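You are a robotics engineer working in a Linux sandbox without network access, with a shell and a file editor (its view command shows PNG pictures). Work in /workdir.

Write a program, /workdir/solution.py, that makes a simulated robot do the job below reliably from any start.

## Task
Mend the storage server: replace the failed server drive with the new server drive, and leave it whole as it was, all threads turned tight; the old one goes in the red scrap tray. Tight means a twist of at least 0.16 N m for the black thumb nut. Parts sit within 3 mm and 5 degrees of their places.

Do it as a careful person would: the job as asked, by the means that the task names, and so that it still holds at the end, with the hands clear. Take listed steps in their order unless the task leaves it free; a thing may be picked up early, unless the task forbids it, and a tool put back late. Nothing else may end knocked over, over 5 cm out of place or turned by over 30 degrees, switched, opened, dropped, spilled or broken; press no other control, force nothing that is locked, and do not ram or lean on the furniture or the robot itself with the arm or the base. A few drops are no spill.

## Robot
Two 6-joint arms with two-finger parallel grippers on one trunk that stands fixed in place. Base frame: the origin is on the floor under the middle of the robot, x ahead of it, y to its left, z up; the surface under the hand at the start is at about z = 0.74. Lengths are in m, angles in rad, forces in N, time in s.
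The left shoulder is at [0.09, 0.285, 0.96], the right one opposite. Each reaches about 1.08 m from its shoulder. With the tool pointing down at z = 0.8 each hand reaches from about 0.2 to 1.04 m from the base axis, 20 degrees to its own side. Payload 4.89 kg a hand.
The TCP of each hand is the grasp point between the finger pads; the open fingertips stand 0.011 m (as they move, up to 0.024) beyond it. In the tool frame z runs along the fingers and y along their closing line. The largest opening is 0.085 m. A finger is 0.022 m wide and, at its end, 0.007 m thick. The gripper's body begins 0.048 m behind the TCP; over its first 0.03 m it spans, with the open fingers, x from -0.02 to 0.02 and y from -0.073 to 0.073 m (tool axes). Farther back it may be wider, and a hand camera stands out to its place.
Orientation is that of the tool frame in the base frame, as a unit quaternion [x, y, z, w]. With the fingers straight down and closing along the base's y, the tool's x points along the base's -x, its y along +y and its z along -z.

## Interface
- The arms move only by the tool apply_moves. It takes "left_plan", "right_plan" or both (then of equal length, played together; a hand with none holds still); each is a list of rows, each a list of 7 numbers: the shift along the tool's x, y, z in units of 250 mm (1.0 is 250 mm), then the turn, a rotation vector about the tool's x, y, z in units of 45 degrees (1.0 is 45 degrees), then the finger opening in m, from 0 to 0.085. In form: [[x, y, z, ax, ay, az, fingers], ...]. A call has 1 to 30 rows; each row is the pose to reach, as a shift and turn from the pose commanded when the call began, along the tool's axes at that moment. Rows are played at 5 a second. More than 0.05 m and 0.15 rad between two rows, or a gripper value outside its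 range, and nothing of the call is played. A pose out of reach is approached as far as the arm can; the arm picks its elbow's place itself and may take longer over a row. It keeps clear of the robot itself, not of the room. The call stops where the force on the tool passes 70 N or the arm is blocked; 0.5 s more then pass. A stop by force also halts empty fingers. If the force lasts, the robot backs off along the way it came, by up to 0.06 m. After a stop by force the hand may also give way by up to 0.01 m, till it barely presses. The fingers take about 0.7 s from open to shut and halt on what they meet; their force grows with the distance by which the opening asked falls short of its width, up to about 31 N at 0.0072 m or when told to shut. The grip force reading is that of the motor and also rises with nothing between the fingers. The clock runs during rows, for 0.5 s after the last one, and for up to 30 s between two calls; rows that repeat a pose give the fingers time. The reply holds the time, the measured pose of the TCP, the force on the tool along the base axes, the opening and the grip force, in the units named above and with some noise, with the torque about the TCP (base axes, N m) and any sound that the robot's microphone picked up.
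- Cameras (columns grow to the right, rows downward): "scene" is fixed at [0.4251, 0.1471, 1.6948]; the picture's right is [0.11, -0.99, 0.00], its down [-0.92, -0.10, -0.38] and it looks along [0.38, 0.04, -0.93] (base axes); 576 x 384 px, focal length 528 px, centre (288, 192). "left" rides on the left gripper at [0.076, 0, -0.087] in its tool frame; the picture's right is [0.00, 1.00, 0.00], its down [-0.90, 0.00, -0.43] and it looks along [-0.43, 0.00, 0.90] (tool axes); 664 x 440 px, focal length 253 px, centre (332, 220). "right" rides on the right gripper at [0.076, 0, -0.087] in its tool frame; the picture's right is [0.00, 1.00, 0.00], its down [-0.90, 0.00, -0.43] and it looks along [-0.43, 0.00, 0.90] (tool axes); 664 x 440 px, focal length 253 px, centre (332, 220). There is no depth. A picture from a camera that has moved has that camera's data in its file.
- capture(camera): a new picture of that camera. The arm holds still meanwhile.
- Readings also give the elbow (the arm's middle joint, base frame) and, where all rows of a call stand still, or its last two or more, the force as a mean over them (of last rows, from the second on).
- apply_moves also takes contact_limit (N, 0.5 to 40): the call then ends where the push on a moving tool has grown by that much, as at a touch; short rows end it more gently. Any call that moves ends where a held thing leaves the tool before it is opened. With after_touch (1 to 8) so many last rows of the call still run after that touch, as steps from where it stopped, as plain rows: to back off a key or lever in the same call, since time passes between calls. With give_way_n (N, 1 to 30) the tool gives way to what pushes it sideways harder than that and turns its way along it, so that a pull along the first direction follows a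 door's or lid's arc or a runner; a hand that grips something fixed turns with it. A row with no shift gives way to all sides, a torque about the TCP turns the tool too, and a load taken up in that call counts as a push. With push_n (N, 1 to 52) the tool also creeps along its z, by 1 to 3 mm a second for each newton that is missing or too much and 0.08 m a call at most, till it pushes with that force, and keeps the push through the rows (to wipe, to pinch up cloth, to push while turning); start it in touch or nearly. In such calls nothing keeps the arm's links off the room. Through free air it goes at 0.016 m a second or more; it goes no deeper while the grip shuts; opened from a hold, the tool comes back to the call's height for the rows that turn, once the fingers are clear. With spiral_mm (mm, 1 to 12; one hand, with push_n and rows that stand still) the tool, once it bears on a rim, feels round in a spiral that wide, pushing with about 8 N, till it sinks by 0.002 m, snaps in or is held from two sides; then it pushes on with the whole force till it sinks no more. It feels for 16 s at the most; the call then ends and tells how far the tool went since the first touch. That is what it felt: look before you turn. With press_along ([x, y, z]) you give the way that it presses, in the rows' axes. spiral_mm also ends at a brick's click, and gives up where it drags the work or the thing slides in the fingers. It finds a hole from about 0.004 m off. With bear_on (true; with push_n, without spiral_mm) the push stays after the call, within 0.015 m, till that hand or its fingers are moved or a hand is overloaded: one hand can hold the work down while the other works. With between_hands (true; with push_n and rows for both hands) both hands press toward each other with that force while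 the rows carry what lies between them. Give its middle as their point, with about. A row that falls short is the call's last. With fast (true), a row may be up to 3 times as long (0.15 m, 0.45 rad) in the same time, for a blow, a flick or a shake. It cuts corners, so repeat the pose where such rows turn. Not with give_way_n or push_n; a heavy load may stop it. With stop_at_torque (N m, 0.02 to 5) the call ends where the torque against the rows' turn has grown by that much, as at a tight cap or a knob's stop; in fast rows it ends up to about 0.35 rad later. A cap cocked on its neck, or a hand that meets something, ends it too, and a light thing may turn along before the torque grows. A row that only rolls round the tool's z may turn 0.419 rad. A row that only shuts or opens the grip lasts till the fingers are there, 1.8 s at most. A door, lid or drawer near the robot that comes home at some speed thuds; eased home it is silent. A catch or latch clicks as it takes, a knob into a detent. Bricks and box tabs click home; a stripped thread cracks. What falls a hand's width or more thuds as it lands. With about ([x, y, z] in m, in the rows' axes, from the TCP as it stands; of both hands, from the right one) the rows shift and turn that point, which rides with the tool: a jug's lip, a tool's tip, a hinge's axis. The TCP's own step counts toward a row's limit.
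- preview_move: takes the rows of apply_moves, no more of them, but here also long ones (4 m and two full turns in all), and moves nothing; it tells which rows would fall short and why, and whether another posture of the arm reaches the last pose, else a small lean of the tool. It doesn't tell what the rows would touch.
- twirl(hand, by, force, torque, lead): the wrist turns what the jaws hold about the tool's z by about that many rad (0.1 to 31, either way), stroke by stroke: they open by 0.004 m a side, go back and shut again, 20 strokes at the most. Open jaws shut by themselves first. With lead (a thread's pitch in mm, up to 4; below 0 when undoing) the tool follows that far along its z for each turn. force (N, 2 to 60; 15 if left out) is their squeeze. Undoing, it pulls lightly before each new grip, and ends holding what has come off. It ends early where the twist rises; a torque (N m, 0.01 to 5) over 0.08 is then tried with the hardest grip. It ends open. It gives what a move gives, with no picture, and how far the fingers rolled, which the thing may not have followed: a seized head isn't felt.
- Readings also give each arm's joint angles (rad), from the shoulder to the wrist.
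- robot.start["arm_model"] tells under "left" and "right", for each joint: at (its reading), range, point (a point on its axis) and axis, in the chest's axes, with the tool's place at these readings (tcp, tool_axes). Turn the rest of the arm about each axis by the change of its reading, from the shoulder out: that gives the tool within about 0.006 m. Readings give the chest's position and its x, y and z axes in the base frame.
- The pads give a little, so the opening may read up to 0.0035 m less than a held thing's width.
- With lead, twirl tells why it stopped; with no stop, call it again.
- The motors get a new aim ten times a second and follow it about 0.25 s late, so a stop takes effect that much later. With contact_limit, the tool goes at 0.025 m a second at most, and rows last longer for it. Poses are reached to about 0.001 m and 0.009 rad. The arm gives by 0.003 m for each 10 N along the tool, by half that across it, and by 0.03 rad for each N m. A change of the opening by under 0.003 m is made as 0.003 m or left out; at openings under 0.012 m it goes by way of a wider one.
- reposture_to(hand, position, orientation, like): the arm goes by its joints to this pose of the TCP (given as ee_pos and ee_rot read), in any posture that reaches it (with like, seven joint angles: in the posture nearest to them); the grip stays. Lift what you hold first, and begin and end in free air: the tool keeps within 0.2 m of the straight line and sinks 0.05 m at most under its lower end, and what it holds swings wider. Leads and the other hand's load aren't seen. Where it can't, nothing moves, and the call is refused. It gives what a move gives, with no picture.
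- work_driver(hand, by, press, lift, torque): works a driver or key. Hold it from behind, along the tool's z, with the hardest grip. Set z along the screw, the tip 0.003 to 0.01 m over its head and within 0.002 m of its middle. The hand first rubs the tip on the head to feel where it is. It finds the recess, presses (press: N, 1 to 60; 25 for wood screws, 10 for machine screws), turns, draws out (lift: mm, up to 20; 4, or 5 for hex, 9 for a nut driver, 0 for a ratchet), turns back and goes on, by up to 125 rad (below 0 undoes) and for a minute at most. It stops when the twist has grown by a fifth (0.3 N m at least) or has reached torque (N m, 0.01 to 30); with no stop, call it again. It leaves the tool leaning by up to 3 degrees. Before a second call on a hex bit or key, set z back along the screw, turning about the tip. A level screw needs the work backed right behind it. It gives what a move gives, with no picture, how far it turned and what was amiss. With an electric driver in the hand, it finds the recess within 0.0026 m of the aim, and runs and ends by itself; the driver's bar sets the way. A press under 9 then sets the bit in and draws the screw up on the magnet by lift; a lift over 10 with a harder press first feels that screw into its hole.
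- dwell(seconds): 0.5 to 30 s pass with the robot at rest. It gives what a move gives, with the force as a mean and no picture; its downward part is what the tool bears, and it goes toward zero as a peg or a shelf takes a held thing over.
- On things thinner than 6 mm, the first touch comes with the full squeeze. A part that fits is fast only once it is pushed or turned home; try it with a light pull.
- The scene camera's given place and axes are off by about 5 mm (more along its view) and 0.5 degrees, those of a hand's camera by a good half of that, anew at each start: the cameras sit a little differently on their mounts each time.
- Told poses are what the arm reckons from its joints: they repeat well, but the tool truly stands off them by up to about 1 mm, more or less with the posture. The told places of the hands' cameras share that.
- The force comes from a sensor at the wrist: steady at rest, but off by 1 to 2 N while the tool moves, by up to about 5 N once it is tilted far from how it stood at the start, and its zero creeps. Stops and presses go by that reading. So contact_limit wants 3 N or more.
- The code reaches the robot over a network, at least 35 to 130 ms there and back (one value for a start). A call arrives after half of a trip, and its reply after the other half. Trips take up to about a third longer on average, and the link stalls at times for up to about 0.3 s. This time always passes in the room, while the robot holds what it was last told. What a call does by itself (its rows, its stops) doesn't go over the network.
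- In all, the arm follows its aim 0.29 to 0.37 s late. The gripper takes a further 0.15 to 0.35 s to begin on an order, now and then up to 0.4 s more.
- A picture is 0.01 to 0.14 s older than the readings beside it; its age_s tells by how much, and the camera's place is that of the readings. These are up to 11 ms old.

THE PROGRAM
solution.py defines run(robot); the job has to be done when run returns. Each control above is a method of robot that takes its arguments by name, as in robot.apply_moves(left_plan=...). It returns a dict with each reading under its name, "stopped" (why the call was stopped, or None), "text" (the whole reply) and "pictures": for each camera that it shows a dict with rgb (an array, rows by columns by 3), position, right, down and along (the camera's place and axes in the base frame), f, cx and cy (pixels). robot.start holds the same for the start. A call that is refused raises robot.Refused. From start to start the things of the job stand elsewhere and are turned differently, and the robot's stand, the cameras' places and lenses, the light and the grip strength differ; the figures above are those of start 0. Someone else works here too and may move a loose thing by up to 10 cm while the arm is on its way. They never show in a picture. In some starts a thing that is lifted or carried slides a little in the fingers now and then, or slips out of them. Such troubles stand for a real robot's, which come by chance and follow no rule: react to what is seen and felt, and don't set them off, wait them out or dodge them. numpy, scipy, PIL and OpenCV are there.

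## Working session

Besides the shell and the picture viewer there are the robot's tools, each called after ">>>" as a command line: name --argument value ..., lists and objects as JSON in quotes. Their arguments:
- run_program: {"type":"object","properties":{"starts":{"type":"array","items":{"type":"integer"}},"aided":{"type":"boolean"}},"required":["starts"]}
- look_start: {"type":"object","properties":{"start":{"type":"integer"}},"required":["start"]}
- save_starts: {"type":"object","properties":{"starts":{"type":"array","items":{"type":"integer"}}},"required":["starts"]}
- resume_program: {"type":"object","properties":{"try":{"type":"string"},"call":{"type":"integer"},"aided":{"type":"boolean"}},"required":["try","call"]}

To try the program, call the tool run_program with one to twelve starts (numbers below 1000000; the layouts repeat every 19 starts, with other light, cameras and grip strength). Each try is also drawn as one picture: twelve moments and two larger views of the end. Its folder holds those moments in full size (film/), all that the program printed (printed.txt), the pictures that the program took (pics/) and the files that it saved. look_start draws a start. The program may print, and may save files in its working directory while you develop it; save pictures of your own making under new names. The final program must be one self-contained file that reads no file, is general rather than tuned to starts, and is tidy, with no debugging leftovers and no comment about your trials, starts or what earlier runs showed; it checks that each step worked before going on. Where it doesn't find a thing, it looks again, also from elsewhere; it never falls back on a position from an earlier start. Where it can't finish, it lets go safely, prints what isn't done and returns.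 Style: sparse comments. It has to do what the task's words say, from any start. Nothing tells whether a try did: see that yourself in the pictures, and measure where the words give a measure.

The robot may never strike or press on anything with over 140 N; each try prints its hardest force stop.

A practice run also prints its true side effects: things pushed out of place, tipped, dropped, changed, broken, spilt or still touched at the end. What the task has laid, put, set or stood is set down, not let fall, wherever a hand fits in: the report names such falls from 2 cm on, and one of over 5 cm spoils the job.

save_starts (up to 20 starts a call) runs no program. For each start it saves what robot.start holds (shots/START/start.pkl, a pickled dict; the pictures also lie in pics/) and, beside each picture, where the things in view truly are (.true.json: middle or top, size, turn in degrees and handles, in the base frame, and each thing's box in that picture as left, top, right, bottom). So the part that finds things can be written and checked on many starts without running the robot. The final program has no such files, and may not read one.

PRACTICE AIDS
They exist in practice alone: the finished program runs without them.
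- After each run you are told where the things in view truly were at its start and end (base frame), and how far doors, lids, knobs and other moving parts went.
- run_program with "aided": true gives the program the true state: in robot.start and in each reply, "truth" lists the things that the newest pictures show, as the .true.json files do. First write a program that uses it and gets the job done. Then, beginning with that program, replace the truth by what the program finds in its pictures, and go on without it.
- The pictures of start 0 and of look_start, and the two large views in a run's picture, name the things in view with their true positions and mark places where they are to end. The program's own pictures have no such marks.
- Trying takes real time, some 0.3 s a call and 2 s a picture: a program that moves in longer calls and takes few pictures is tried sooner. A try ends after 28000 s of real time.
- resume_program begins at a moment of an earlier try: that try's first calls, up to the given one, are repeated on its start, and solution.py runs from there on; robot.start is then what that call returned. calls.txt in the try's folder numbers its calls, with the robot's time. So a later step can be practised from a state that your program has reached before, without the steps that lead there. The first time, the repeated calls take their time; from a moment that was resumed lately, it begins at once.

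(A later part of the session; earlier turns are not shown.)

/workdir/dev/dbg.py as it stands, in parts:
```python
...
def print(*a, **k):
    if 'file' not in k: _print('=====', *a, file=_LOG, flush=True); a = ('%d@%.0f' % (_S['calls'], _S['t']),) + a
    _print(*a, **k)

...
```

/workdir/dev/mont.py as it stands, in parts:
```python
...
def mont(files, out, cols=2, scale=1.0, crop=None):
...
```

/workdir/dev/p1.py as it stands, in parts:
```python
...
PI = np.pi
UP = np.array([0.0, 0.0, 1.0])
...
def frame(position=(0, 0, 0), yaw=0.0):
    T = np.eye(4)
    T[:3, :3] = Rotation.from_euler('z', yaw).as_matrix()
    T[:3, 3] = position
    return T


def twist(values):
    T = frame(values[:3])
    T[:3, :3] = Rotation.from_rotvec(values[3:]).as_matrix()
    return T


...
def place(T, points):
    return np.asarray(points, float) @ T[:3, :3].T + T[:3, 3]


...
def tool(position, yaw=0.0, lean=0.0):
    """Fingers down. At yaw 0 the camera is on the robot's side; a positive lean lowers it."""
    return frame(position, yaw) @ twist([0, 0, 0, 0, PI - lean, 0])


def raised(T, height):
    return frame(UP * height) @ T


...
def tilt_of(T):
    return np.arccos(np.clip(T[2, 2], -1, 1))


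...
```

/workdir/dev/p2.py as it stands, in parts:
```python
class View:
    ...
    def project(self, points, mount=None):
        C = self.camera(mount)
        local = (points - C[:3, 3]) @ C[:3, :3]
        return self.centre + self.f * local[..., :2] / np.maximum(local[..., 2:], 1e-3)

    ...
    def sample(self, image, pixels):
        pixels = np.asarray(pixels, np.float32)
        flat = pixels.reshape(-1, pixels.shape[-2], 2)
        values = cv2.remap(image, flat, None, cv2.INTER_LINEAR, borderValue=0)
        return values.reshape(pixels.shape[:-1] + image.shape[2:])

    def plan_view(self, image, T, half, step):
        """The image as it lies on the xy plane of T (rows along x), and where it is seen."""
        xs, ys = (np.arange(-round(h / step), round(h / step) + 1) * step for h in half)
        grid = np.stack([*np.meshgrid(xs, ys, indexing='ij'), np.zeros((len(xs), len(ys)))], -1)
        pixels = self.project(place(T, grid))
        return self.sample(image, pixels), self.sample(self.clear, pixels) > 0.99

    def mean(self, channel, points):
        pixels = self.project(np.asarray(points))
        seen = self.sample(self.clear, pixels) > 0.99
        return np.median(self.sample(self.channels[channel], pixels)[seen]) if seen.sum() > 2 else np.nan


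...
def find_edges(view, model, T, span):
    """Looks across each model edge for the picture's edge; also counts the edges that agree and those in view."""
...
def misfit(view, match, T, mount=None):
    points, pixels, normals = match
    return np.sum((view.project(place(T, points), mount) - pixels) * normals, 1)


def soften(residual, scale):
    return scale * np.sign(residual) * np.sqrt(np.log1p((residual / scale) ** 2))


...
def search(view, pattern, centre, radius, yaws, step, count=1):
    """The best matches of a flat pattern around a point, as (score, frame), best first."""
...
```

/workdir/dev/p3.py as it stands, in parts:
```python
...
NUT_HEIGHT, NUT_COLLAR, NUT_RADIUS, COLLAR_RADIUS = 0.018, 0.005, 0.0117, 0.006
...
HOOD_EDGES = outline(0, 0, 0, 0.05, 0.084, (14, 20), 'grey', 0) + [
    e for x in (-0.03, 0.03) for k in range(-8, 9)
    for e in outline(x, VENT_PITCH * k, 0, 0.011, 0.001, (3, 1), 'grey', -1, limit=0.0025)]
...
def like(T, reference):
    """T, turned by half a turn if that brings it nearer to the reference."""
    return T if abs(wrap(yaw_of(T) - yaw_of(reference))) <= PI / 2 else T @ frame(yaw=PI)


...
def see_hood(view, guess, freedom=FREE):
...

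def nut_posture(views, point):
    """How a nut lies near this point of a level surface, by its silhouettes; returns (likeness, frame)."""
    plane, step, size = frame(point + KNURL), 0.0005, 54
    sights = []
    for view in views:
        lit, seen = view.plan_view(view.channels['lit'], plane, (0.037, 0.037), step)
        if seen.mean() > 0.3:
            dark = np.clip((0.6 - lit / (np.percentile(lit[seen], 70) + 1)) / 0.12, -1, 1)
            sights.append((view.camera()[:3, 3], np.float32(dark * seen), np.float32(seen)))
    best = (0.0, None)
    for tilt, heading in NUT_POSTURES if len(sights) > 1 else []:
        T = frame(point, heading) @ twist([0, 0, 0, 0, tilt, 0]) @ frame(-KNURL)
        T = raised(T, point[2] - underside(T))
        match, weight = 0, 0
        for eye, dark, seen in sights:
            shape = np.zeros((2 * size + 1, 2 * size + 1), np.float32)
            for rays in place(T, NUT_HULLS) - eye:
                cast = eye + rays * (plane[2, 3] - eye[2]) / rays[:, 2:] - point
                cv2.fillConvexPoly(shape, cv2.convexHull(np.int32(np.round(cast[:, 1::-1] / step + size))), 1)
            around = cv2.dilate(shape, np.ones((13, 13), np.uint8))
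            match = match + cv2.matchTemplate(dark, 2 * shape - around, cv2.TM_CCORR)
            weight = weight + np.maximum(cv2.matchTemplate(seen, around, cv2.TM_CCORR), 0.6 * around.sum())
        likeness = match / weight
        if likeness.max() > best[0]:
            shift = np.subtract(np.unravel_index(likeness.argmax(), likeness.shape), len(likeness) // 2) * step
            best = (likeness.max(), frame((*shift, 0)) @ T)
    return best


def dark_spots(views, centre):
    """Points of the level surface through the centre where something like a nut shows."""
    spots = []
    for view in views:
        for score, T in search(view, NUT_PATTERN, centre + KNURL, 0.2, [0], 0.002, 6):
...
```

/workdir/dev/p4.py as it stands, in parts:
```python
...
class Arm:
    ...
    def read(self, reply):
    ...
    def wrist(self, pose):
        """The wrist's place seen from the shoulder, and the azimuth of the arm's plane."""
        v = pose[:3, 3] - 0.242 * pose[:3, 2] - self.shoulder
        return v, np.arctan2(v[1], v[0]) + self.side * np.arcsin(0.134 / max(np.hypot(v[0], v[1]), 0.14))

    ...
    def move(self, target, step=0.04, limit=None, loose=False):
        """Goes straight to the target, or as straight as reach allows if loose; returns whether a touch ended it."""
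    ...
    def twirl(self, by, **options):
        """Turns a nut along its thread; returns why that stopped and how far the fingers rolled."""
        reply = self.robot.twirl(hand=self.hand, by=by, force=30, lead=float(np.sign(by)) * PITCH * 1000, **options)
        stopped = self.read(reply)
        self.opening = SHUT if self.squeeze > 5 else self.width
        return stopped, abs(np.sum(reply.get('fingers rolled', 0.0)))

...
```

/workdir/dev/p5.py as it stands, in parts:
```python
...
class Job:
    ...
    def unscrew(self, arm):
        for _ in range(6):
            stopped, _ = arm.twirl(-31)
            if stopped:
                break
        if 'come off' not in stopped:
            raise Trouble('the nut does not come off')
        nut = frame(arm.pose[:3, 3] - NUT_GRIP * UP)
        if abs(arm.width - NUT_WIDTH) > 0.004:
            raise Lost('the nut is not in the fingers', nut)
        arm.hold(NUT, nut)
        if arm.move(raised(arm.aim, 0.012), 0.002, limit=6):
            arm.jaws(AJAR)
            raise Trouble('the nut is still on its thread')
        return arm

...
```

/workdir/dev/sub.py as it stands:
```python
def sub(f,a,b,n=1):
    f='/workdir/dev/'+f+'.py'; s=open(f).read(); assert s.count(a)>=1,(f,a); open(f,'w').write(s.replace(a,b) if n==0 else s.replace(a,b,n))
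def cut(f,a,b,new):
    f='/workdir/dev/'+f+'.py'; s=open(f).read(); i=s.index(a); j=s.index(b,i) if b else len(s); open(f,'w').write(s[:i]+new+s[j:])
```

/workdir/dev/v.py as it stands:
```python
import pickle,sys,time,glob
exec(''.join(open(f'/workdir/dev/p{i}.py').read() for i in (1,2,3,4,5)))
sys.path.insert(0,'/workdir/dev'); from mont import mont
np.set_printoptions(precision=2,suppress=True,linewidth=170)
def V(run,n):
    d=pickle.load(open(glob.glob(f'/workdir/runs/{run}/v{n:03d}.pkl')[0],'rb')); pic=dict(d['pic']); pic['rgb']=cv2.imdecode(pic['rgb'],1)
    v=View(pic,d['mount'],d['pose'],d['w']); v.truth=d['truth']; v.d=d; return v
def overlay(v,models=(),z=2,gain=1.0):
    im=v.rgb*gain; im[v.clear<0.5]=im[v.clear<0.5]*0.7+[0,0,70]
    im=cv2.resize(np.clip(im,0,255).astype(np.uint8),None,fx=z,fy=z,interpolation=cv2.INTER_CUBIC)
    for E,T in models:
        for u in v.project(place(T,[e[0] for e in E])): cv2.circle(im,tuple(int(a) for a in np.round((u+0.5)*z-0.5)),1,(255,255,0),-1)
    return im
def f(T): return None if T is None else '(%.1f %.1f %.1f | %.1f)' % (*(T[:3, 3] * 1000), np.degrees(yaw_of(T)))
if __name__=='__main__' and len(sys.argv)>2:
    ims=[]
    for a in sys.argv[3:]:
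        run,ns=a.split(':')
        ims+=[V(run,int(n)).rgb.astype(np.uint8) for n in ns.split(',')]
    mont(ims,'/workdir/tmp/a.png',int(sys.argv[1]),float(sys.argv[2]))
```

```bash
cd /workdir && grep -n "twirl" runs/022_start58/log.txt | cut -c1-260 | tail -14; grep "LOOK" runs/022_start58/log.txt | tail -12 | cut -c1-200; echo; for s in 62 67 61; do grep "twirl<nut_on" runs/022_start$s/log.txt | cut -c1-230; done
```

```text
98:  60  374 l twirl<unscrew<nut_off (788.9 127.8 888.2 | 140.0) ln -0 F [-0.2  0.3  0.3] w 35.6 g 0 fingers rolled: -15.027
99:  61  450 l twirl<unscrew<nut_off (788.7 127.9 890.7 | 139.6) ln -0 F [ 0.2 -0.1  0.1] w 35.6 g 0 fingers rolled: -15.708
100:  62  495 l twirl<unscrew<nut_off (789.1 128.2 896.7 | 139.1) ln 0 F [ 0.1  0.2 -0.3] w 23.2 g 34 HELD b nut [ 0.  0. 20.] tilt 0 fingers rolled: -9.425 stopped: it has come off its thread and is still held
122:  79  611 r twirl<unscrew<nut_off (841.6 -2.7 889.4 | 169.9) ln -0 F [ 0.1  0.1 -0.4] w 35.6 g 0 fingers rolled: -15.551
123:  80  674 r twirl<unscrew<nut_off (841.0 -2.6 891.7 | 170.0) ln -1 F [-0.3  0.5 -0.4] w 35.6 g 0 fingers rolled: -12.566
124:  81  734 r twirl<unscrew<nut_off (841.6 -2.8 899.3 | 170.8) ln 0 F [-0.1 -0.2 -0.6] w 23.2 g 34 HELD b nut [ 0. -1. 22.] tilt 1 fingers rolled: -12.566 stopped: it has come off its thread and is still held
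299: 217 1066 l twirl<nut_on<logged (788.8 127.7 889.1 | -160.5) ln -1 F [ 0.5  0.2 -0.1] w 35.6 g 0 fingers rolled: 18.5
300: 218 1129 l twirl<nut_on<logged (788.5 127.9 887.5 | -160.8) ln -1 F [ 0.7 -0.2  0.2] w 35.6 g 0 fingers rolled: 15.708
301: 219 1162 l twirl<nut_on<logged (788.9 127.8 887.0 | -13.4) ln 1 F [ 0.1 -0.3  0.5] w 35.6 g 0 fingers rolled: 3.578 stopped: the twist at the wrist rose to the torque asked for
302: 220 1175 l twirl<nut_on<logged (788.9 127.8 887.0 | -16.8) ln 1 F [ 0.5 -0.3  0.5] w 35.6 g 0 fingers rolled: 0.017 stopped: the twist at the wrist rose to the torque asked for
340: 248 1290 r twirl<nut_on<logged (841.0 -2.6 889.1 | -130.2) ln 1 F [0.1 0.2 0.4] w 35.6 g 0 fingers rolled: 17.977
341: 249 1352 r twirl<nut_on<logged (841.5 -2.0 887.6 | -130.2) ln 1 F [ 0.5  0.2 -0.5] w 35.6 g 0 fingers rolled: 15.708
342: 250 1386 r twirl<nut_on<logged (841.2 -2.3 887.2 | 48.2) ln -1 F [ 0.1 -0.5 -0.5] w 35.6 g 0 fingers rolled: 4.014 stopped: the twist at the wrist rose to the torque asked for
343: 251 1399 r twirl<nut_on<logged (841.2 -2.3 887.3 | 45.2) ln -1 F [ 0.4 -0.2  0.1] w 35.6 g 0 fingers rolled: 0.017 stopped: the twist at the wrist rose to the torque asked for
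 179  940    LOOK v043 hood(694 13 919|22)
 181  942    LOOK v044 hood(815 63 920|22)
 185  947    LOOK v045 hood(815 63 889|22 tilt 1)
 194  962    LOOK v046 hood(815 63 844|22)
 196  964    LOOK v047 
 200  974    LOOK v048 
 206  984    LOOK v049 nut(789 128 912|-76)
 212  994    LOOK v050 nut(789 128 889|-75)
 225 1186    LOOK v051 server(815 63 804|22) nut(789 128 867|267)
 229 1195    LOOK v052 
 235 1206    LOOK v053 nut(842 -2 912|15)
 241 1216    LOOK v054 nut(789 128 867|268) nut(841 -2 889|15)

 209  885 l twirl<nut_on<logged (768.0 71.4 887.0 | -169.6) ln -0 F [-0.6 -0.9 -0.2] w 35.1 g 0 fingers rolled: 18.675
 210  948 l twirl<nut_on<logged (768.0 71.2 885.6 | -170.0) ln -1 F [-0.2 -0.4  0.6] w 35.1 g 0 fingers rolled: 15.708
 211  984 l twirl<nut_on<logged (767.5 71.2 885.1 | -7.1) ln 1 F [-0.3 -0.3  0.3] w 35.1 g 0 fingers rolled: 3.159 stopped: the twist at the wrist rose to the torque asked for
 212  996 l twirl<nut_on<logged (767.2 71.3 885.1 | -10.2) ln 1 F [ 0.1 -0.5  0.1] w 35.6 g 0 fingers rolled: 0.0 stopped: the twist at the wrist rose to the torque asked for
 286 1255 r twirl<nut_on<logged (808.8 -62.8 888.0 | -139.8) ln 0 F [ 0.1 -0.3 -0.2] w 35.1 g 0 fingers rolled: 18.151
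 287 1319 r twirl<nut_on<logged (809.1 -62.5 886.4 | -139.4) ln -1 F [ 0.4  0.1 -0.1] w 35.1 g 0 fingers rolled: 15.708
 288 1354 r twirl<nut_on<logged (809.1 -62.5 886.6 | 51.4) ln 0 F [ 0.2 -0.2 -0.2] w 35.6 g 0 fingers rolled: 3.944 stopped: the twist at the wrist rose to the torque asked for
 289 1368 r twirl<nut_on<logged (809.1 -62.5 886.5 | 46.7) ln 1 F [ 0.3 -0.7 -0.5] w 35.6 g 0 fingers rolled: 0.0 stopped: the twist at the wrist rose to the torque asked for
 207  869 l twirl<nut_on<logged (772.1 131.1 888.0 | -160.4) ln 1 F [ 0.4 -0.4  0.2] w 35.5 g 0 fingers rolled: 18.5
 208  934 l twirl<nut_on<logged (772.4 131.2 885.5 | -160.4) ln 1 F [ 0.3 -0.6 -0.1] w 36.4 g 0 fingers rolled: 15.708
 209  969 l twirl<nut_on<logged (772.3 131.3 885.0 | -17.4) ln -1 F [ 0.2 -0.6  0. ] w 35.2 g 0 fingers rolled: 3.491 stopped: the twist at the wrist rose to the torque asked for
 210  982 l twirl<nut_on<logged (772.3 131.2 885.1 | -21.2) ln -1 F [ 0.2 -0.4  0. ] w 35.5 g 0 fingers rolled: 0.0 stopped: the twist at the wrist rose to the torque asked for
 236 1098 r twirl<nut_on<logged (776.8 -9.0 888.2 | -129.9) ln -1 F [-0.3 -0.9  0.2] w 35.2 g 0 fingers rolled: 17.977
 237 1162 r twirl<nut_on<logged (776.8 -8.6 886.6 | -129.3) ln -0 F [-0.3 -0.7  0. ] w 35.5 g 0 fingers rolled: 15.708
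 238 1199 r twirl<nut_on<logged (776.5 -8.9 886.3 | 45.3) ln 1 F [-0.4 -1.1  0.1] w 35.5 g 0 fingers rolled: 3.927 stopped: the twist at the wrist rose to the torque asked for
 239 1212 r twirl<nut_on<logged (776.6 -8.9 886.4 | 41.2) ln 1 F [-0.4 -1.2  0.3] w 35.5 g 0 fingers rolled: 0.0 stopped: the twist at the wrist rose to the torque asked for
 206  822 l twirl<nut_on<logged (606.3 121.2 890.1 | -170.1) ln -0 F [-0.8 -0.5 -1.1] w 35.3 g 0 fingers rolled: 18.675
 207  886 l twirl<nut_on<logged (606.5 121.2 889.6 | -170.2) ln 0 F [-0.2 -0.2 -0.7] w 35.3 g 0 fingers rolled: 15.708
 208  920 l twirl<nut_on<logged (606.7 121.2 889.1 | -10.0) ln 0 F [ 0.2  0.2 -1.3] w 35.6 g 0 fingers rolled: 3.176 stopped: the twist at the wrist rose to the torque asked for
 209  933 l twirl<nut_on<logged (606.8 121.2 889.1 | -14.6) ln 0 F [-0.5 -0.2 -0.9] w 35.6 g 0 fingers rolled: 0.0 stopped: the twist at the wrist rose to the torque asked for
 234 1039 l twirl<nut_on<logged (531.2 3.1 888.6 | 179.3) ln 0 F [ 0.6  0.1 -1.1] w 35.3 g 0 fingers rolled: 18.85
 235 1102 l twirl<nut_on<logged (530.5 3.4 887.1 | 179.0) ln 0 F [ 0.1 -0.5 -0.9] w 35.3 g 0 fingers rolled: 15.708
 236 1137 l twirl<nut_on<logged (530.4 3.6 887.1 | -11.9) ln -0 F [ 0.   0.2 -0.7] w 35.3 g 0 fingers rolled: 3.159 stopped: the twist at the wrist rose to the torque asked for
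 237 1149 l twirl<nut_on<logged (530.3 3.6 887.1 | -15.1) ln -0 F [ 0.   0.3 -1.5] w 35.6 g 0 fingers rolled: 0.0 stopped: the twist at the wrist rose to the torque asked for
```

```bash
cd /workdir && dev/L 022_start67 140 156 220 | grep -v "shift\|see_"; python3 dev/t13.py 022 | grep -v lay_drive; cat dev/t13.py
```

```text
 140 687 l move<travel<sight (774.4 60.4 930.0 | 1.7) ln 11 F [-0.6 -1.2 0. ] w 85.2 g 0
 141 687 LOOK v035 
 142 687 LOOK v036 
 143 691 l move<travel<sight (645.3 61.8 930.3 | -88.1) F [ 0.1 -0.8 0. ] w 40.4 g 0
 144 691 LOOK v037 
 145 696 l move<lower<approach (645.7 62.5 849.7 | -88.1) F [-0.2 -0.3 0.5] w 40.4 g 0
 146 697 l move<approach<pick_hood (645.6 62.5 849.6 | -88.1) F [-0.1 -0.2 0.8] w 40.4 g 0
 147 697 LOOK v038 
 148 699 l move<approach<pick_hood (645.6 62.5 849.6 | -88.1) F [-0.2 -0.4 0.7] w 40.4 g 0
 149 701 l move<lower<approach (645.1 62.1 814.3 | -87.6) F [-0.4 -0.7 0.2] w 40.4 g 0
 150 703 l jaws<grasp<pick_hood (645.0 62.1 814.4 | -87.6) F [-0.9 -0.5 0.3] w 16.1 g 35 HELD hood [ 1. 0. 40.] tilt 0
 151 706 l move<pick_hood<hood_on (646.1 61.4 834.5 | -87.6) F [-0.2 -0.7 -0.5] w 0.0 g 26 HELD hood [ 1. 0. 60.] tilt 0 stopped in row 11 (left hand): the held thing left the tool; the commanded pose is now the measured
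 152 708 l jaws<release<back_off (646.1 61.4 834.6 | -87.6) F [-0.2 -0.7 -0.5] w 14.9 g 0
 153 710 l move<rise<back_off (645.8 61.4 930.0 | -87.6) F [-0.2 -0.6 -0.6] w 14.9 g 0
 154 713 l move<travel<look_around (646.3 61.2 1010.0 | -0.0) F [-0.2 -0.4 -0.9] w 14.9 g 0
 155 713 LOOK v039 hood(646 62 774|3)
 156 717 l move<travel<sight (645.8 62.1 929.2 | -87.1) F [-0.2 -0.7 0.3] w 40.0 g 0
022_start57
022_start58
022_start59
022_start60
022_start61
022_start62
022_start63
022_start64
022_start65
022_start66
022_start67
     151 move<pick_hood<hood_on hood z 814->834 d=[ 0.  0. 20.] t0
022_start68
     41 move<travel<set_down b nut z 930->930 d=[ 1.  1. -3.] t2
     57 move<rise<travel b nut z 909->930 d=[0. 0. 8.] t2
     59 move<lower<set_down b nut z 930->878 d=[-29.  67.  98.] t46
     230 move<rise<travel b nut z 781->930 d=[-2.  1. -2.] t90
# slides: changes of the held offset between consecutive calls
import re,glob,numpy as np
for run in sorted(glob.glob('/workdir/runs/'+__import__('sys').argv[1]+'_*')):
    prev=None; out=[]
    for l in open(run+'/log.txt'):
        m=re.search(r'^\s*(\d+)\s+\d+ [lr] (\S+) \(([-\d.]+) ([-\d.]+) ([-\d.]+).*HELD\s+(.*?) \[\s*([-\d.]+)\s+([-\d.]+)\s+([-\d.]+)\s*\] tilt (\S+)',l)
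        if m:
            cur=(m[6],np.array([float(m[k]) for k in (7,8,9)]),float(m[5]))
            if prev and prev[0]==cur[0] and np.linalg.norm(cur[1]-prev[1])>2.9 and 'lay_drive<drive_out'!=m[2]: out.append('%s %s %s z %.0f->%.0f d=%s t%s'%(m[1],m[2][:24],cur[0],prev[2],cur[2],cur[1]-prev[1],m[10]))
            prev=cur
        elif re.search(r' g 0',l): prev=None
    print(run[-11:],*out,sep='\n     ')
```

```bash
cd /workdir && cat > /tmp/t.py <<'EOF'
exec(open('/workdir/dev/v.py').read().split("if __name__")[0])
import re
run='022_start68'
L=open(f'runs/{run}/log.txt').read()
# groups of 4 spot views
groups=[];cur=[]
lines=L.splitlines()
for i,l in enumerate(lines):
    m=re.search(r'LOOK v(\d+)',l)
    if m and 'spot_nut' in lines[i-1]:
        cur.append(int(m[1]))
        if len(cur)==4:
            res=[]
            for k in lines[i+1:]:
                if 'posture' not in k: break
                mm=re.search(r'\] (\d\.\d\d) (.*)',k); res.append((float(mm[1]),mm[2]))
            groups.append((cur,max(res) if res else None)); cur=[]
ims=[]
for g,res in groups:
    v=V(run,g[0])
    nuts=[t for t in v.truth if t['name']=='black thumb nut' and 'centre' in t and t['centre'][1]<0.2]
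    print(g,res,[(t['centre'],t['tilt']) for t in nuts])
    if len(ims)<24 and nuts:
        for n in g:
            v=V(run,n); u=v.project(np.array(nuts[0]['centre']))
            ims.append(cv2.resize(cv2.getRectSubPix(v.rgb.astype(np.uint8),(56,56),tuple(map(float,u))),None,fx=4,fy=4,interpolation=cv2.INTER_CUBIC))
mont(ims,'/workdir/tmp/a.png',8,0.8)
EOF
python3 /tmp/t.py
```

```text
[18, 19, 20, 21] (0.76, '(588.8 22.9 744.1 | 160.0) tilt 41') [([0.583, 0.026, 0.751], 42)]
[22, 23, 24, 25] (0.85, '(588.9 22.8 744.1 | 160.0) tilt 41') [([0.583, 0.026, 0.751], 42)]
[26, 27, 28, 29] (0.7, '(532.0 -30.5 758.2 | -0.0) tilt 180') [([0.531, -0.031, 0.749], 0)]
[30, 31, 32, 33] (0.84, '(515.5 -30.8 751.9 | -30.0) tilt 90') [([0.523, -0.036, 0.752], 90)]
[34, 35, 36, 37] (0.7, '(527.5 -41.0 758.2 | -0.0) tilt 180') [([0.527, -0.041, 0.749], 0)]
[38, 39, 40, 41] (0.84, '(512.5 -46.3 751.9 | -30.0) tilt 90') [([0.52, -0.051, 0.752], 90)]
[42, 43, 44, 45] (0.68, '(527.5 -60.5 758.2 | -0.0) tilt 180') [([0.526, -0.061, 0.749], 0)]
[46, 47, 48, 49] (0.81, '(516.0 -59.5 751.9 | -0.0) tilt 90') [([0.525, -0.06, 0.752], 90)]
[50, 51, 52, 53] (0.7, '(528.5 -61.0 758.2 | -0.0) tilt 180') [([0.527, -0.06, 0.749], 0)]
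[54, 55, 56, 57] (0.83, '(515.0 -60.0 751.9 | -0.0) tilt 90') [([0.524, -0.06, 0.752], 90)]
[58, 59, 60, 61] (0.7, '(527.5 -61.0 758.2 | -0.0) tilt 180') [([0.526, -0.06, 0.749], 0)]
[62, 63, 64, 65] (0.82, '(516.0 -60.5 751.9 | -0.0) tilt 90') [([0.524, -0.06, 0.752], 90)]
[66, 67, 68, 69] (0.68, '(527.0 -60.5 758.2 | -0.0) tilt 180') [([0.526, -0.06, 0.749], 0)]
[70, 71, 72, 73] (0.81, '(516.0 -60.0 751.9 | -0.0) tilt 90') [([0.524, -0.06, 0.752], 90)]
[74, 75, 76, 77] (0.69, '(527.5 -61.0 758.2 | -0.0) tilt 180') [([0.526, -0.061, 0.749], 0)]
[78, 79, 80, 81] (0.81, '(515.5 -59.5 751.9 | -0.0) tilt 90') [([0.524, -0.06, 0.752], 90)]
[82, 83, 84, 85] (0.7, '(527.5 -60.5 758.2 | -0.0) tilt 180') [([0.527, -0.06, 0.749], 0)]
[86, 87, 88, 89] (0.81, '(516.0 -60.0 751.9 | -0.0) tilt 90') [([0.525, -0.06, 0.752], 90)]
[90, 91, 92, 93] (0.69, '(527.0 -61.0 758.2 | -0.0) tilt 180') [([0.526, -0.061, 0.749], 0)]
[94, 95, 96, 97] (0.82, '(516.0 -63.0 751.9 | -0.0) tilt 90') [([0.525, -0.063, 0.752], 90)]
[98, 99, 100, 101] (0.69, '(527.5 -60.5 758.2 | -0.0) tilt 180') [([0.527, -0.06, 0.749], 0)]
[102, 103, 104, 105] (0.82, '(515.5 -55.5 751.9 | -0.0) tilt 90') [([0.524, -0.056, 0.752], 90)]
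```

View /workdir/tmp/a.png

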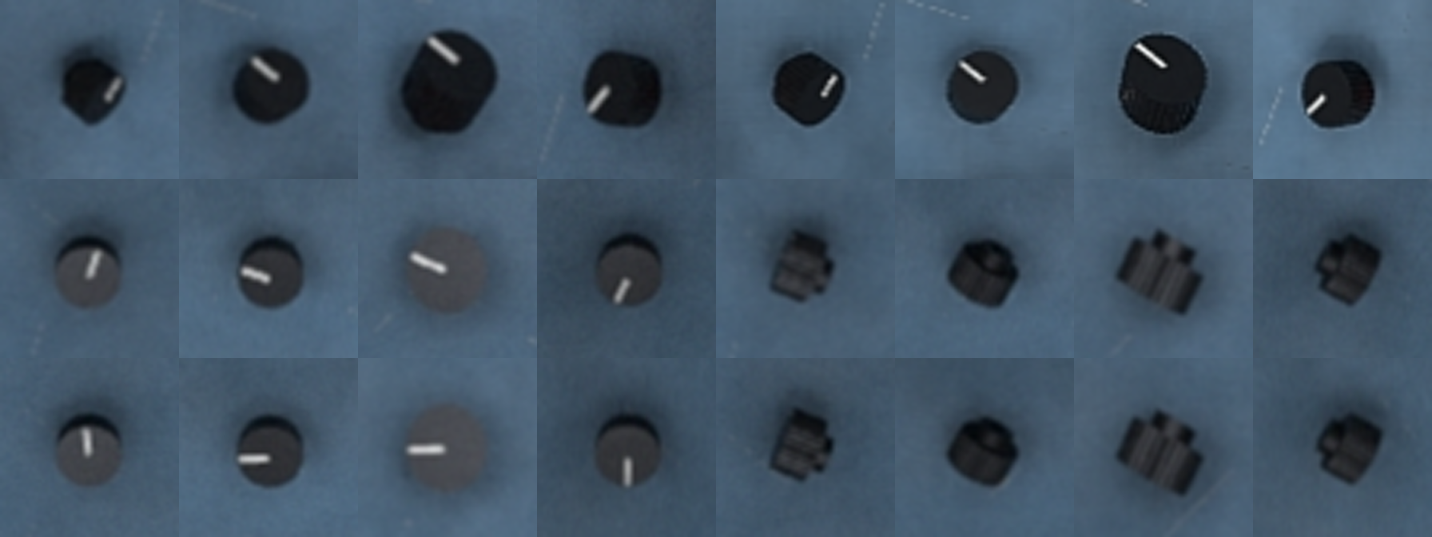

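```bash
cd /workdir && cat > dev/t14.py <<'EOF'
exec(open('/workdir/dev/v.py').read().split("if __name__")[0])
import re,os
def groups():
    for d in sorted(glob.glob('/workdir/runs/02*')):
        if not os.path.exists(d+'/log.txt'): continue
        run=os.path.basename(d); lines=open(d+'/log.txt').read().splitlines(); cur=[]; k=0
        for i,l in enumerate(lines):
            m=re.search(r'LOOK v(\d+)',l)
            if m and 'spot_nut' in lines[i-1]:
                cur.append(int(m[1]))
                if len(cur)==4:
                    vs=[V(run,n) for n in cur]; c=np.mean([v.tool[:2,3] for v in vs],0)
                    nuts={tuple(t['centre']):t for v in vs for t in v.truth if t['name']=='black thumb nut' and 'centre' in t}
                    for t in nuts.values():
                        if np.linalg.norm(np.array(t['centre'][:2])-c)<0.08 and 0.74<t['centre'][2]<0.76 or 0.868<t['centre'][2]<0.872:
                            k+=1
                            if k<9: yield run,cur,vs,t
                    cur=[]
def mark(view,T):
    white,seen=view.plan_view(view.channels['white'],T,(0.012,0.012),0.0005)
    g=np.arange(-24,25)*0.0005; disc=(np.hypot(g[:,None],g)<0.010)&seen
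    if disc.sum()<600: return np.nan
    return np.percentile(white[disc],98)-np.median(white[disc])
if __name__=='__main__':
  for run,cur,vs,t in groups():
    p=np.r_[t['centre'][:2],0.74 if t['centre'][2]<0.8 else 0.858]
    like_,T=nut_posture(vs,p+[0.002,-0.002,0])
    if T is None: print(run,cur[0],t['tilt'],'None'); continue
    err=place(T,(0,0,0.009))-t['centre']
    print(run[1:3],run[9:],cur[0],'z%.0f'%(1000*p[2]),'true',t['tilt'],'got %.0f'%np.degrees(tilt_of(T)),'%.2f'%like_,'err %.1f'%(1000*np.linalg.norm(err)),np.round([mark(v,frame(p+UP*0.018)) for v in vs]),'' if abs(np.degrees(tilt_of(T))-t['tilt'])<15 else '<<<<')
EOF
python3 dev/t14.py
```

```text
20 23 19 z740 true 42 got 41 0.82 err 0.7 [103. 104. 106. 127.] 
20 23 23 z740 true 42 got 41 0.83 err 0.7 [110. 113. 105. 120.] 
20 33 19 z740 true 0 got 180 0.75 err 1.0 [112. 102. 104.  93.] <<<<
20 33 23 z740 true 90 got 90 0.82 err 0.3 [33. 19. 18. 25.] 
20 33 27 z740 true 0 got 180 0.73 err 0.5 [ 95. 114. 100.  92.] <<<<
20 34 19 z740 true 0 got 0 0.72 err 0.7 [128. 136. 125. 113.] 
20 34 23 z740 true 0 got 0 0.71 err 0.5 [129. 130. 135. 115.] 
20 34 33 z740 true 0 got 0 0.72 err 1.6 [132. 148. 120. 107.] 
20 35 23 z740 true 90 got 90 0.81 err 0.8 [32. 48. 19. 17.] 
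20 35 27 z740 true 150 got 180 0.80 err 5.1 [21. 16. 13. 19.] <<<<
20 35 31 z740 true 150 got 41 0.78 err 3.3 [19. 19.  6. 23.] <<<<
20 35 35 z740 true 90 got 90 0.83 err 0.8 [28. 41. 32. 31.] 
20 37 19 z740 true 180 got 180 0.89 err 0.5 [43. 18.  9. 12.] 
20 37 23 z740 true 180 got 180 0.93 err 0.5 [35. 25.  7. 13.] 
20 37 27 z740 true 90 got 90 0.84 err 1.0 [21. 35. 32. 34.] 
20 37 43 z740 true 90 got 90 0.86 err 1.2 [21. 42. 32. 31.] 
20 37 47 z740 true 0 got 0 0.83 err 0.5 [142. 141. 131. 134.] 
20 37 53 z740 true 42 got 90 0.20 err 1.0 [ 3.  7.  9. 81.] <<<<
20 37 65 z740 true 42 got 41 0.46 err 3.5 [ 18.  79. 101.  68.] 
20 37 69 z740 true 42 got 41 0.46 err 2.2 [29. 90. 76. 68.] 
21 52 49 z740 true 0 got 0 0.72 err 0.7 [133. 156. 133. 124.] 
21 52 53 z740 true 0 got 0 0.73 err 0.7 [141. 139. 124. 119.] 
21 52 57 z740 true 0 got 0 0.79 err 0.5 [139. 147. 132. 103.] 
22 62 51 z740 true 0 got 180 0.73 err 0.5 [107. 130. 124. 109.] <<<<
22 62 55 z740 true 0 got 180 0.69 err 0.7 [110. 136. 111.  99.] <<<<
22 62 59 z740 true 0 got 180 0.76 err 0.7 [ 98. 153. 126. 116.] <<<<
22 64 53 z740 true 0 got 0 0.79 err 1.5 [105. 149. 118. 129.] 
22 64 57 z740 true 0 got 0 0.81 err 1.1 [121. 146. 124. 136.] 
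22 68 18 z740 true 42 got 41 0.76 err 1.2 [ 90. 113. 111. 120.] 
22 68 22 z740 true 42 got 41 0.85 err 1.1 [102. 112. 119. 142.] 
22 68 26 z740 true 0 got 180 0.70 err 1.1 [ 96. 133. 115.  89.] <<<<
22 68 30 z740 true 90 got 90 0.84 err 0.9 [18.  9. 19. 19.] 
22 68 34 z740 true 0 got 180 0.69 err 0.5 [ 99. 132. 115.  88.] <<<<
22 68 38 z740 true 90 got 90 0.84 err 0.5 [20.  9. 17. 25.] 
22 68 42 z740 true 0 got 0 0.68 err 1.1 [ 99. 123. 115.  89.] 
22 68 46 z740 true 90 got 90 0.81 err 0.6 [20. 12. 18. 21.] 
```

```bash
cd /workdir && python3 - <<'EOF'
import re,glob,collections
off=[];on=[]
for f in sorted(glob.glob('runs/0[12]*/log.txt')):
    tot=0;first=None
    for l in open(f):
        m=re.search(r'twirl<(\w+).*\| ([-\d.]+)\).*rolled: ([-\d.]+)(.*)',l)
        if m:
            tot+=abs(float(m[3]))
            if m[4].strip():
                if 'come off' in m[4]: off.append((round(tot,1),f[5:-8]))
                elif 'rose' in m[4]:
                    if tot>1: on.append((round(tot,1),f[5:-8]))
                else: print(f,l[:4],m[4][:80])
                tot=0
print(sorted(collections.Counter(t for t,_ in off).items()))
print(sorted(collections.Counter(t for t,_ in on).items()))
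print([x for x in off if not 36<x[0]<41.5],[x for x in on if not 37<x[0]<38.5])
EOF
dev/L 022_start63 8 24 200 | grep -v "hood shift"
```

```text
runs/011_start0/log.txt   37  strokes: 1
runs/011_start12/log.txt   37  strokes: 6
runs/011_start12/log.txt   38  strokes: 6
runs/011_start12/log.txt   53  strokes: 6
runs/011_start12/log.txt   54  strokes: 5
runs/011_start9/log.txt   42  strokes: 6
runs/011_start9/log.txt   43  strokes: 6
runs/011_start9/log.txt   60  strokes: 6
runs/011_start9/log.txt   61  strokes: 5
runs/012_start0/log.txt    3  strokes: 1
runs/012_start0/log.txt    5  strokes: 1
runs/022_start58/log.txt   36  stopped: it turns too hard, or the strokes slip, at about 0.51 N m
runs/022_start58/log.txt   42  stopped: it turns too hard, or the strokes slip, at about 0.49 N m
runs/022_start58/log.txt   48  stopped: it turns too hard, or the strokes slip, at about 0.52 N m
runs/022_start58/log.txt   54  stopped: it turns too hard, or the strokes slip, at about 0.51 N m
[(6.3, 1), (9.4, 1), (12.6, 2), (37.5, 1), (37.7, 2), (39.8, 4), (40.0, 45), (40.1, 15), (40.2, 15), (40.5, 9), (40.7, 20), (40.8, 2), (40.9, 1)]
[(37.4, 5), (37.5, 20), (37.6, 17), (37.7, 21), (37.8, 11), (37.9, 7), (38.7, 1)]
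[(6.3, '011_start12'), (12.6, '011_start12'), (9.4, '011_start9'), (12.6, '011_start9')] [(38.7, '019_start28')]
 8 15 l move<travel<calibrate_camera (846.8 72.3 932.4 | -80.3) F [-0.1 0.1 0.1] w 85.3 g 0
 9 15 LOOK v004 
 10 19 l move<travel<calibrate_camera (866.2 112.4 932.6 | 0.2) F [-0.1 -0.5 -0.1] w 85.3 g 0
 11 19 LOOK v005 
 12 22 l move<travel<calibrate_camera (846.4 152.7 933.2 | 80.0) F [ 0.4 -0.2 -0.4] w 85.3 g 0
 13 22 LOOK v006 
 14 26 l move<travel<calibrate_camera (846.5 112.4 942.6 | 0.1) ln 23 F [-0.8 0. 0.3] w 85.3 g 0
 15 26 LOOK v007 
 15 26 see_hood (847.4 113.9 861.6 | -1.6) 
 15 26 see_hood (845.2 113.4 860.7 | -1.6) 
 15 26 see_hood (847.4 114.1 861.2 | -1.6) 
 15 26 see_hood (846.5 117.3 861.2 | -1.5) 
 15 26 see_hood (846.0 114.8 861.9 | -1.6) 
 15 26 calibrate None [0. 0. 0. 0. 0. 0.]
 16 30 l move<travel<survey (600.0 199.6 1150.2 | 0.3) F [0.4 0.2 0.3] w 85.3 g 0
 17 33 r move<travel<survey (599.8 -200.0 1149.6 | -0.0) F [0.3 0.1 0. ] w 85.3 g 0
 18 33 LOOK v008 
 19 33 LOOK v009 
 20 37 r move<travel<park (449.6 -469.7 1100.8 | -0.1) F [0.4 0.2 0.3] w 85.3 g 0
 21 40 l move<travel<calibrate_camera (806.3 111.9 997.5 | -0.2) F [ 0.1 0.4 -0.2] w 85.3 g 0
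 22 40 LOOK v010 
 23 44 l move<travel<calibrate_camera (845.8 72.2 932.8 | -80.3) F [0.2 0.1 0.6] w 85.3 g 0
 24 44 LOOK v011 
```

```bash
cd /workdir/dev && cat > /tmp/e.py <<'EOF'
from sub import *
sub('p3','''def nut_posture(views, point):''','''def shows_mark(view, top):
    """Whether this face bears the white line of a nut's top."""
    rings = [[(r * np.cos(a), r * np.sin(a), 0) for a in np.arange(36) * PI / 18] for r in (0.004, 0.006, 0.008)]
    white = view.sample(view.channels['white'], view.project(place(top, rings)))
    return np.median(white.max(1)) - np.median(white) > 50


def nut_posture(views, point):''')
sub('p3','''            best = (likeness.max(), frame((*shift, 0)) @ T)
    return best
''','''            best = (likeness.max(), frame((*shift, 0)) @ T)
    likeness, T = best
    if T is not None and abs(T[2, 2]) > 0.99:
        top = frame((*T[:2, 3], point[2] + NUT_HEIGHT))
        upright = sum(shows_mark(view, top) for view in views) >= 2
        T = raised(top, -NUT_HEIGHT) if upright else top @ twist([0, 0, 0, PI, 0, 0])
    return likeness, T
''')
sub('p5','''        for _ in range(6):
            stopped, _ = arm.twirl(-31)
            if stopped:
                break
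''','''        # After a first stroke of full length, no swing back can leave the nut tighter than it was.
        arm.move(tool(arm.aim[:3, 3], arm.wrist(arm.aim)[1] - 0.6))
        for _ in range(6):
            stopped, _ = arm.twirl(-31)
            if stopped:
                break
''')
EOF
PYTHONPATH=. python3 /tmp/e.py; cd ..; sed -i 's/np.round(\[mark(v,frame(p+UP\*0.018)) for v in vs\])/[int(np.median(w.max(1))-np.median(w)) for v in vs for w in [v.sample(v.channels["white"],v.project(place(frame((*T[:2,3],p[2]+0.018)),[[(r*np.cos(a),r*np.sin(a),0) for a in np.arange(36)*PI\/18] for r in (.004,.006,.008)])))]]/' dev/t14.py; python3 dev/t14.py | grep -v "true 90 got 90\|true 42 got 41"
cat > dev/t15.py <<'EOF'
exec(open('/workdir/dev/v.py').read().split("if __name__")[0])
import re,os
for d in sorted(glob.glob('/workdir/runs/022*')):
    run=os.path.basename(d); lines=open(d+'/log.txt').read().splitlines(); cur=[]
    for i,l in enumerate(lines):
        m=re.search(r'LOOK v(\d+)',l)
        if m and 'calibrate_camera' in lines[i-1]:
            cur.append(int(m[1]))
            if len(cur)==5:
                views=[V(run,n) for n in cur]; mount=views[0].mount
                for v in views: v.mount=mount
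                t=[t for t in views[0].truth if t['name']=='server hood' and 'centre' in t][0]
                hood=frame((*t['centre'][:2],0.858),np.radians(t['yaw']+90))
                matches=[]
                for view in views:
                    T=see_hood(view,hood)
                    if T is not None: matches.append((view,find_edges(view,HOOD_EDGES,like(T,hood),0.001)[0]))
                def residual(x):
                    T=hood@frame(x[:3],x[3])
                    return np.concatenate([soften(misfit(v,m,T,x[4:]),0.5) for v,m in matches]+[x[4:]/0.005,3*soften(x[2:3]/0.001,1.0)])
                x=least_squares(residual,np.r_[np.zeros(4),mount],x_scale=0.001).x
                T=hood@frame(x[:3],x[3])
                print(run[9:],cur[0],np.array([np.median(np.abs(misfit(v,m,T,x[4:]))) for v,m in matches]),x[:3]*1000,x[4:]*1000,[round(v.d['pic'].get('age_s',-1),2) for v in views]); cur=[]
EOF
python3 dev/t15.py
```

```text
20 33 19 z740 true 0 got 0 0.75 err 1.0 [111, 105, 110, 105] 
20 33 27 z740 true 0 got 0 0.73 err 0.5 [100, 119, 106, 97] 
20 34 19 z740 true 0 got 0 0.72 err 0.7 [137, 145, 133, 128] 
20 34 23 z740 true 0 got 0 0.71 err 0.5 [148, 136, 116, 125] 
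20 34 33 z740 true 0 got 0 0.72 err 1.6 [137, 137, 124, 127] 
20 35 27 z740 true 150 got 180 0.80 err 5.1 [3, 8, 7, 9] <<<<
20 35 31 z740 true 150 got 41 0.78 err 3.3 [7, 51, 37, 56] <<<<
20 37 19 z740 true 180 got 180 0.89 err 0.5 [8, 13, 8, 6] 
20 37 23 z740 true 180 got 180 0.93 err 0.5 [6, 7, 3, 9] 
20 37 47 z740 true 0 got 0 0.83 err 0.5 [168, 156, 127, 154] 
20 37 53 z740 true 42 got 90 0.20 err 1.0 [4, 2, 10, 59] <<<<
21 52 49 z740 true 0 got 0 0.72 err 0.7 [153, 163, 164, 146] 
21 52 53 z740 true 0 got 0 0.73 err 0.7 [160, 152, 131, 126] 
21 52 57 z740 true 0 got 0 0.79 err 0.5 [155, 151, 127, 104] 
22 62 51 z740 true 0 got 0 0.73 err 0.5 [116, 141, 132, 142] 
22 62 55 z740 true 0 got 0 0.69 err 0.7 [123, 152, 121, 117] 
22 62 59 z740 true 0 got 0 0.76 err 0.7 [109, 156, 162, 105] 
22 64 53 z740 true 0 got 0 0.79 err 1.5 [117, 133, 129, 188] 
22 64 57 z740 true 0 got 0 0.81 err 1.1 [127, 176, 152, 157] 
22 68 26 z740 true 0 got 0 0.70 err 1.1 [92, 142, 121, 90] 
22 68 34 z740 true 0 got 0 0.69 err 0.5 [119, 137, 132, 91] 
22 68 42 z740 true 0 got 0 0.68 err 1.1 [110, 130, 118, 95] 
57 3 [0.14 0.15 0.15 0.14 0.15] [ 0.14 -0.27 -0.2 ] [-2.39 -2.19 -0.78 -4.81  8.01 -2.05] [0.12, 0.12, 0.11, 0.12, 0.12]
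57 8 [0.13 0.13 0.17 0.14 0.12] [0.6  0.11 0.47] [ 1.47 -1.46  1.35 -0.36 -5.92  4.58] [0.11, 0.14, 0.13, 0.13, 0.14]
58 3 [0.11 0.15 0.13 0.16 0.14] [ 0.3  -0.07  0.84] [-1.22  1.1  -7.17  3.22  1.45 -2.32] [0.05, 0.03, 0.04, 0.03, 0.03]
58 8 [0.18 0.16 0.19 0.17 0.19] [-0.19 -0.46  0.04] [ 1.52 -3.98  4.99  3.31 -4.28 -3.55] [0.03, 0.05, 0.05, 0.03, 0.04]
59 3 [0.12 0.12 0.14 0.14 0.16] [-0.39  0.53  0.54] [-2.94  1.23 -3.41 -5.59  2.9  -2.54] [0.1, 0.1, 0.11, 0.12, 0.13]
59 8 [0.16 0.17 0.16 0.17 0.14] [-1.2   0.76  0.01] [ 0.71 -0.5  -3.23 -2.57 -2.87 -1.81] [0.1, 0.11, 0.12, 0.12, 0.13]
60 3 [0.1  0.18 0.11 0.15 0.33] [ 0.31  0.14 -0.14] [-1.96  1.22  2.32 -0.81 -1.8   2.01] [0.12, 0.12, 0.12, 0.13, 0.14]
60 8 [0.1  0.16 0.16 0.09 0.15] [ 0.35  0.18 -0.64] [-0.82 -0.73 -0.83 -2.03 -2.16  0.75] [0.12, 0.11, 0.13, 0.12, 0.11]
61 3 [0.08 0.22 0.2  0.21 0.16] [ 0.37  0.52 -0.  ] [-1.48 -0.93 -1.59 -2.22  0.27 -4.09] [0.05, 0.04, 0.02, 0.03, 0.03]
61 8 [0.08 0.16 0.2  0.21 0.15] [0.67 0.58 0.24] [ 1.1   0.11  2.68  1.7  -1.65 -4.21] [0.03, 0.05, 0.04, 0.03, 0.02]
62 5 [0.15 0.17 0.14 0.15 0.17] [0.   0.03 0.27] [ 1.78  1.8   1.26  0.34 -1.64 -0.7 ] [0.05, 0.03, 0.03, 0.02, 0.02]
62 10 [0.09 0.18 0.2  0.18 0.16] [-0.53  0.21 -1.55] [-0.16 -3.44  0.18 -6.5   3.89 -4.68] [0.03, 0.03, 0.04, 0.04, 0.05]
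63 3 [0.12 0.11 0.58 0.17 0.19] [-0.58 -1.45  0.17] [ 0.31 -2.67  1.88  2.36  5.15 -9.15] [0.02, 0.04, 0.03, 0.04, 0.03]
63 10 [0.11 0.14 0.13 0.13 0.15] [-0.55 -1.74  0.41] [ 0.32 -2.38  1.91  3.7   3.99 -3.22] [0.02, 0.03, 0.03, 0.04, 0.05]
63 15 [0.19 0.12 0.12 0.1  0.12] [ 0.19 -0.67 -0.18] [-0.49  1.65 -0.45 -0.47  0.56 -3.5 ] [0.03, 0.03, 0.06, 0.03, 0.03]
64 3 [0.1  0.19 0.16 0.2  0.17] [ 0.09  0.68 -0.4 ] [-0.94 -1.59 -0.07 -1.98  0.06 -2.51] [0.08, 0.08, 0.09, 0.06, 0.07]
64 8 [0.1  0.22 0.15 0.15 0.18] [ 0.66 -0.22  0.08] [-1.53  0.59 -4.25 -2.28 -0.26 -1.76] [0.07, 0.08, 0.09, 0.08, 0.07]
65 5 [0.13 0.18 0.23 0.22 0.19] [-0.31 -1.07  0.39] [-0.79  0.92 -1.03 -1.74 -2.5   3.1 ] [0.08, 0.09, 0.1, 0.1, 0.09]
65 10 [0.21 0.18 0.13 0.15 0.16] [-0.42 -0.63 -0.3 ] [-0.58  0.43 -5.31 -0.53  0.34 -5.89] [0.08, 0.11, 0.1, 0.12, 0.1]
66 5 [0.1  0.2  0.14 0.18 0.18] [ 0.58 -0.13 -0.9 ] [-0.04 -0.92  0.48  2.74 -4.09 -2.46] [0.05, 0.05, 0.03, 0.03, 0.05]
66 10 [0.14 0.19 0.22 0.17 0.19] [ 0.7  -0.38 -0.74] [ 1.08 -0.02  0.27  1.41 -3.74 -1.72] [0.03, 0.04, 0.03, 0.03, 0.05]
67 3 [0.09 0.19 0.14 0.15 0.16] [-0.27 -0.1  -0.26] [ 0.05 -0.93  2.6  -1.97 -0.18 -0.05] [0.05, 0.04, 0.03, 0.04, 0.04]
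67 8 [0.11 0.14 0.17 0.17 0.18] [-0.19  0.11 -0.8 ] [ 3.03 -1.98  5.79  3.15  3.32  6.07] [0.02, 0.04, 0.05, 0.03, 0.04]
68 3 [0.09 0.25 0.22 0.2  0.21] [ 0.96 -0.41 -0.42] [3.86 0.29 1.58 1.1  1.73 2.54] [0.13, 0.13, 0.11, 0.12, 0.13]
68 8 [0.12 0.13 0.15 0.2  0.21] [0.87 0.39 0.28] [ 3.89  0.81 -0.67  3.44  5.14 -2.48] [0.13, 0.13, 0.11, 0.12, 0.14]
```

```bash
cd /workdir && for r in 015 017 018; do python3 dev/t13.py $r | grep -v "lay_drive<drive_out" | tr '\n' ' ' | sed 's/ 01/\n01/g' | sed 's/  */ /g' | grep "d=" | cut -c1-420; done; grep -h "slipped\|left the tool" runs/020*/log.txt | cut -c1-200
```

```text
/017_start1 44 move<lower<set_down b nut z 930->845 d=[-1. -0. -3.] t1 96 move<pull_drive<drive_ou drive z 847->859 d=[ 0. -0. 7.] t0 105 drive_out<attempt<run drive z 842->770 d=[-36. 1. -19.] t84
017_start10 76 move<rise<travel hood z 905->968 d=[0. 0. 3.] t0 103 drive_out<attempt<run drive z 830->769 d=[-28. 0. -15.] t83
017_start11 75 move<rise<travel hood z 905->968 d=[0. 0. 3.] t0 102 drive_out<attempt<run drive z 831->770 d=[-26. 0. -16.] t82 117 move<travel<sight drive z 968->967 d=[1. 0. 6.] t1
017_start13 102 drive_out<attempt<run drive z 830->769 d=[-27. 0. -16.] t83 117 move<travel<sight drive z 968->968 d=[1. 1. 5.] t1
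017_start14 97 move<travel<sight drive z 968->968 d=[3. 0. 5.] t4 103 drive_out<attempt<run drive z 837->769 d=[-34. 0. -17.] t83
017_start15 99 move<travel<drive_out drive z 967->969 d=[-4. -1. 10.] t22 104 drive_out<attempt<run drive z 843->770 d=[ 39. 1. -18.] t83
017_start16 101 drive_out<attempt<run drive z 830->768 d=[ 27. 0. -15.] t82
017_start17 103 drive_out<attempt<run drive z 831->770 d=[-26. 0. -16.] t82 /017_start2 101 drive_out<attempt<run drive z 831->770 d=[ 27. -1. -15.] t82 /017_start5 109 drive_out<attempt<run drive z 830->769 d=[-27. 0. -16.] t83 
/018_start1 209 move<rise<travel b nut z 770->930 d=[ 0. -1. 5.] t1 /018_start2 
  89  402 l move<lower<set_down (593.9 163.4 845.4 | -0.0) ln -46 F [0.3 2.5 1.9] w 0.0 g 26 HELD b nut [-87.  35.  42.] tilt 150 heard: thud stopped in row 22 (left hand): the held thing left the too
===== recover: the nut slipped out of the fingers
 137  529 l move<rise<travel (576.4 159.7 893.5 | -0.1) ln 32 F [-0.3 -1.8 -0.6] w 0.0 g 26 HELD drive [  47. -106.   88.] tilt 0 stopped in row 7 (left hand): the held thing left the tool; the comman
===== recover: the nut slipped out of the fingers
 112  468 l move<lower<set_down (501.3 96.6 914.6 | -86.1) ln -46 F [ 1.  -0.2  1.1] w 0.0 g 26 HELD drive [ -2. 120. 171.] tilt 0 heard: thud stopped in row 4 (left hand): the held thing left the too
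===== recover: the nut slipped out of the fingers
```

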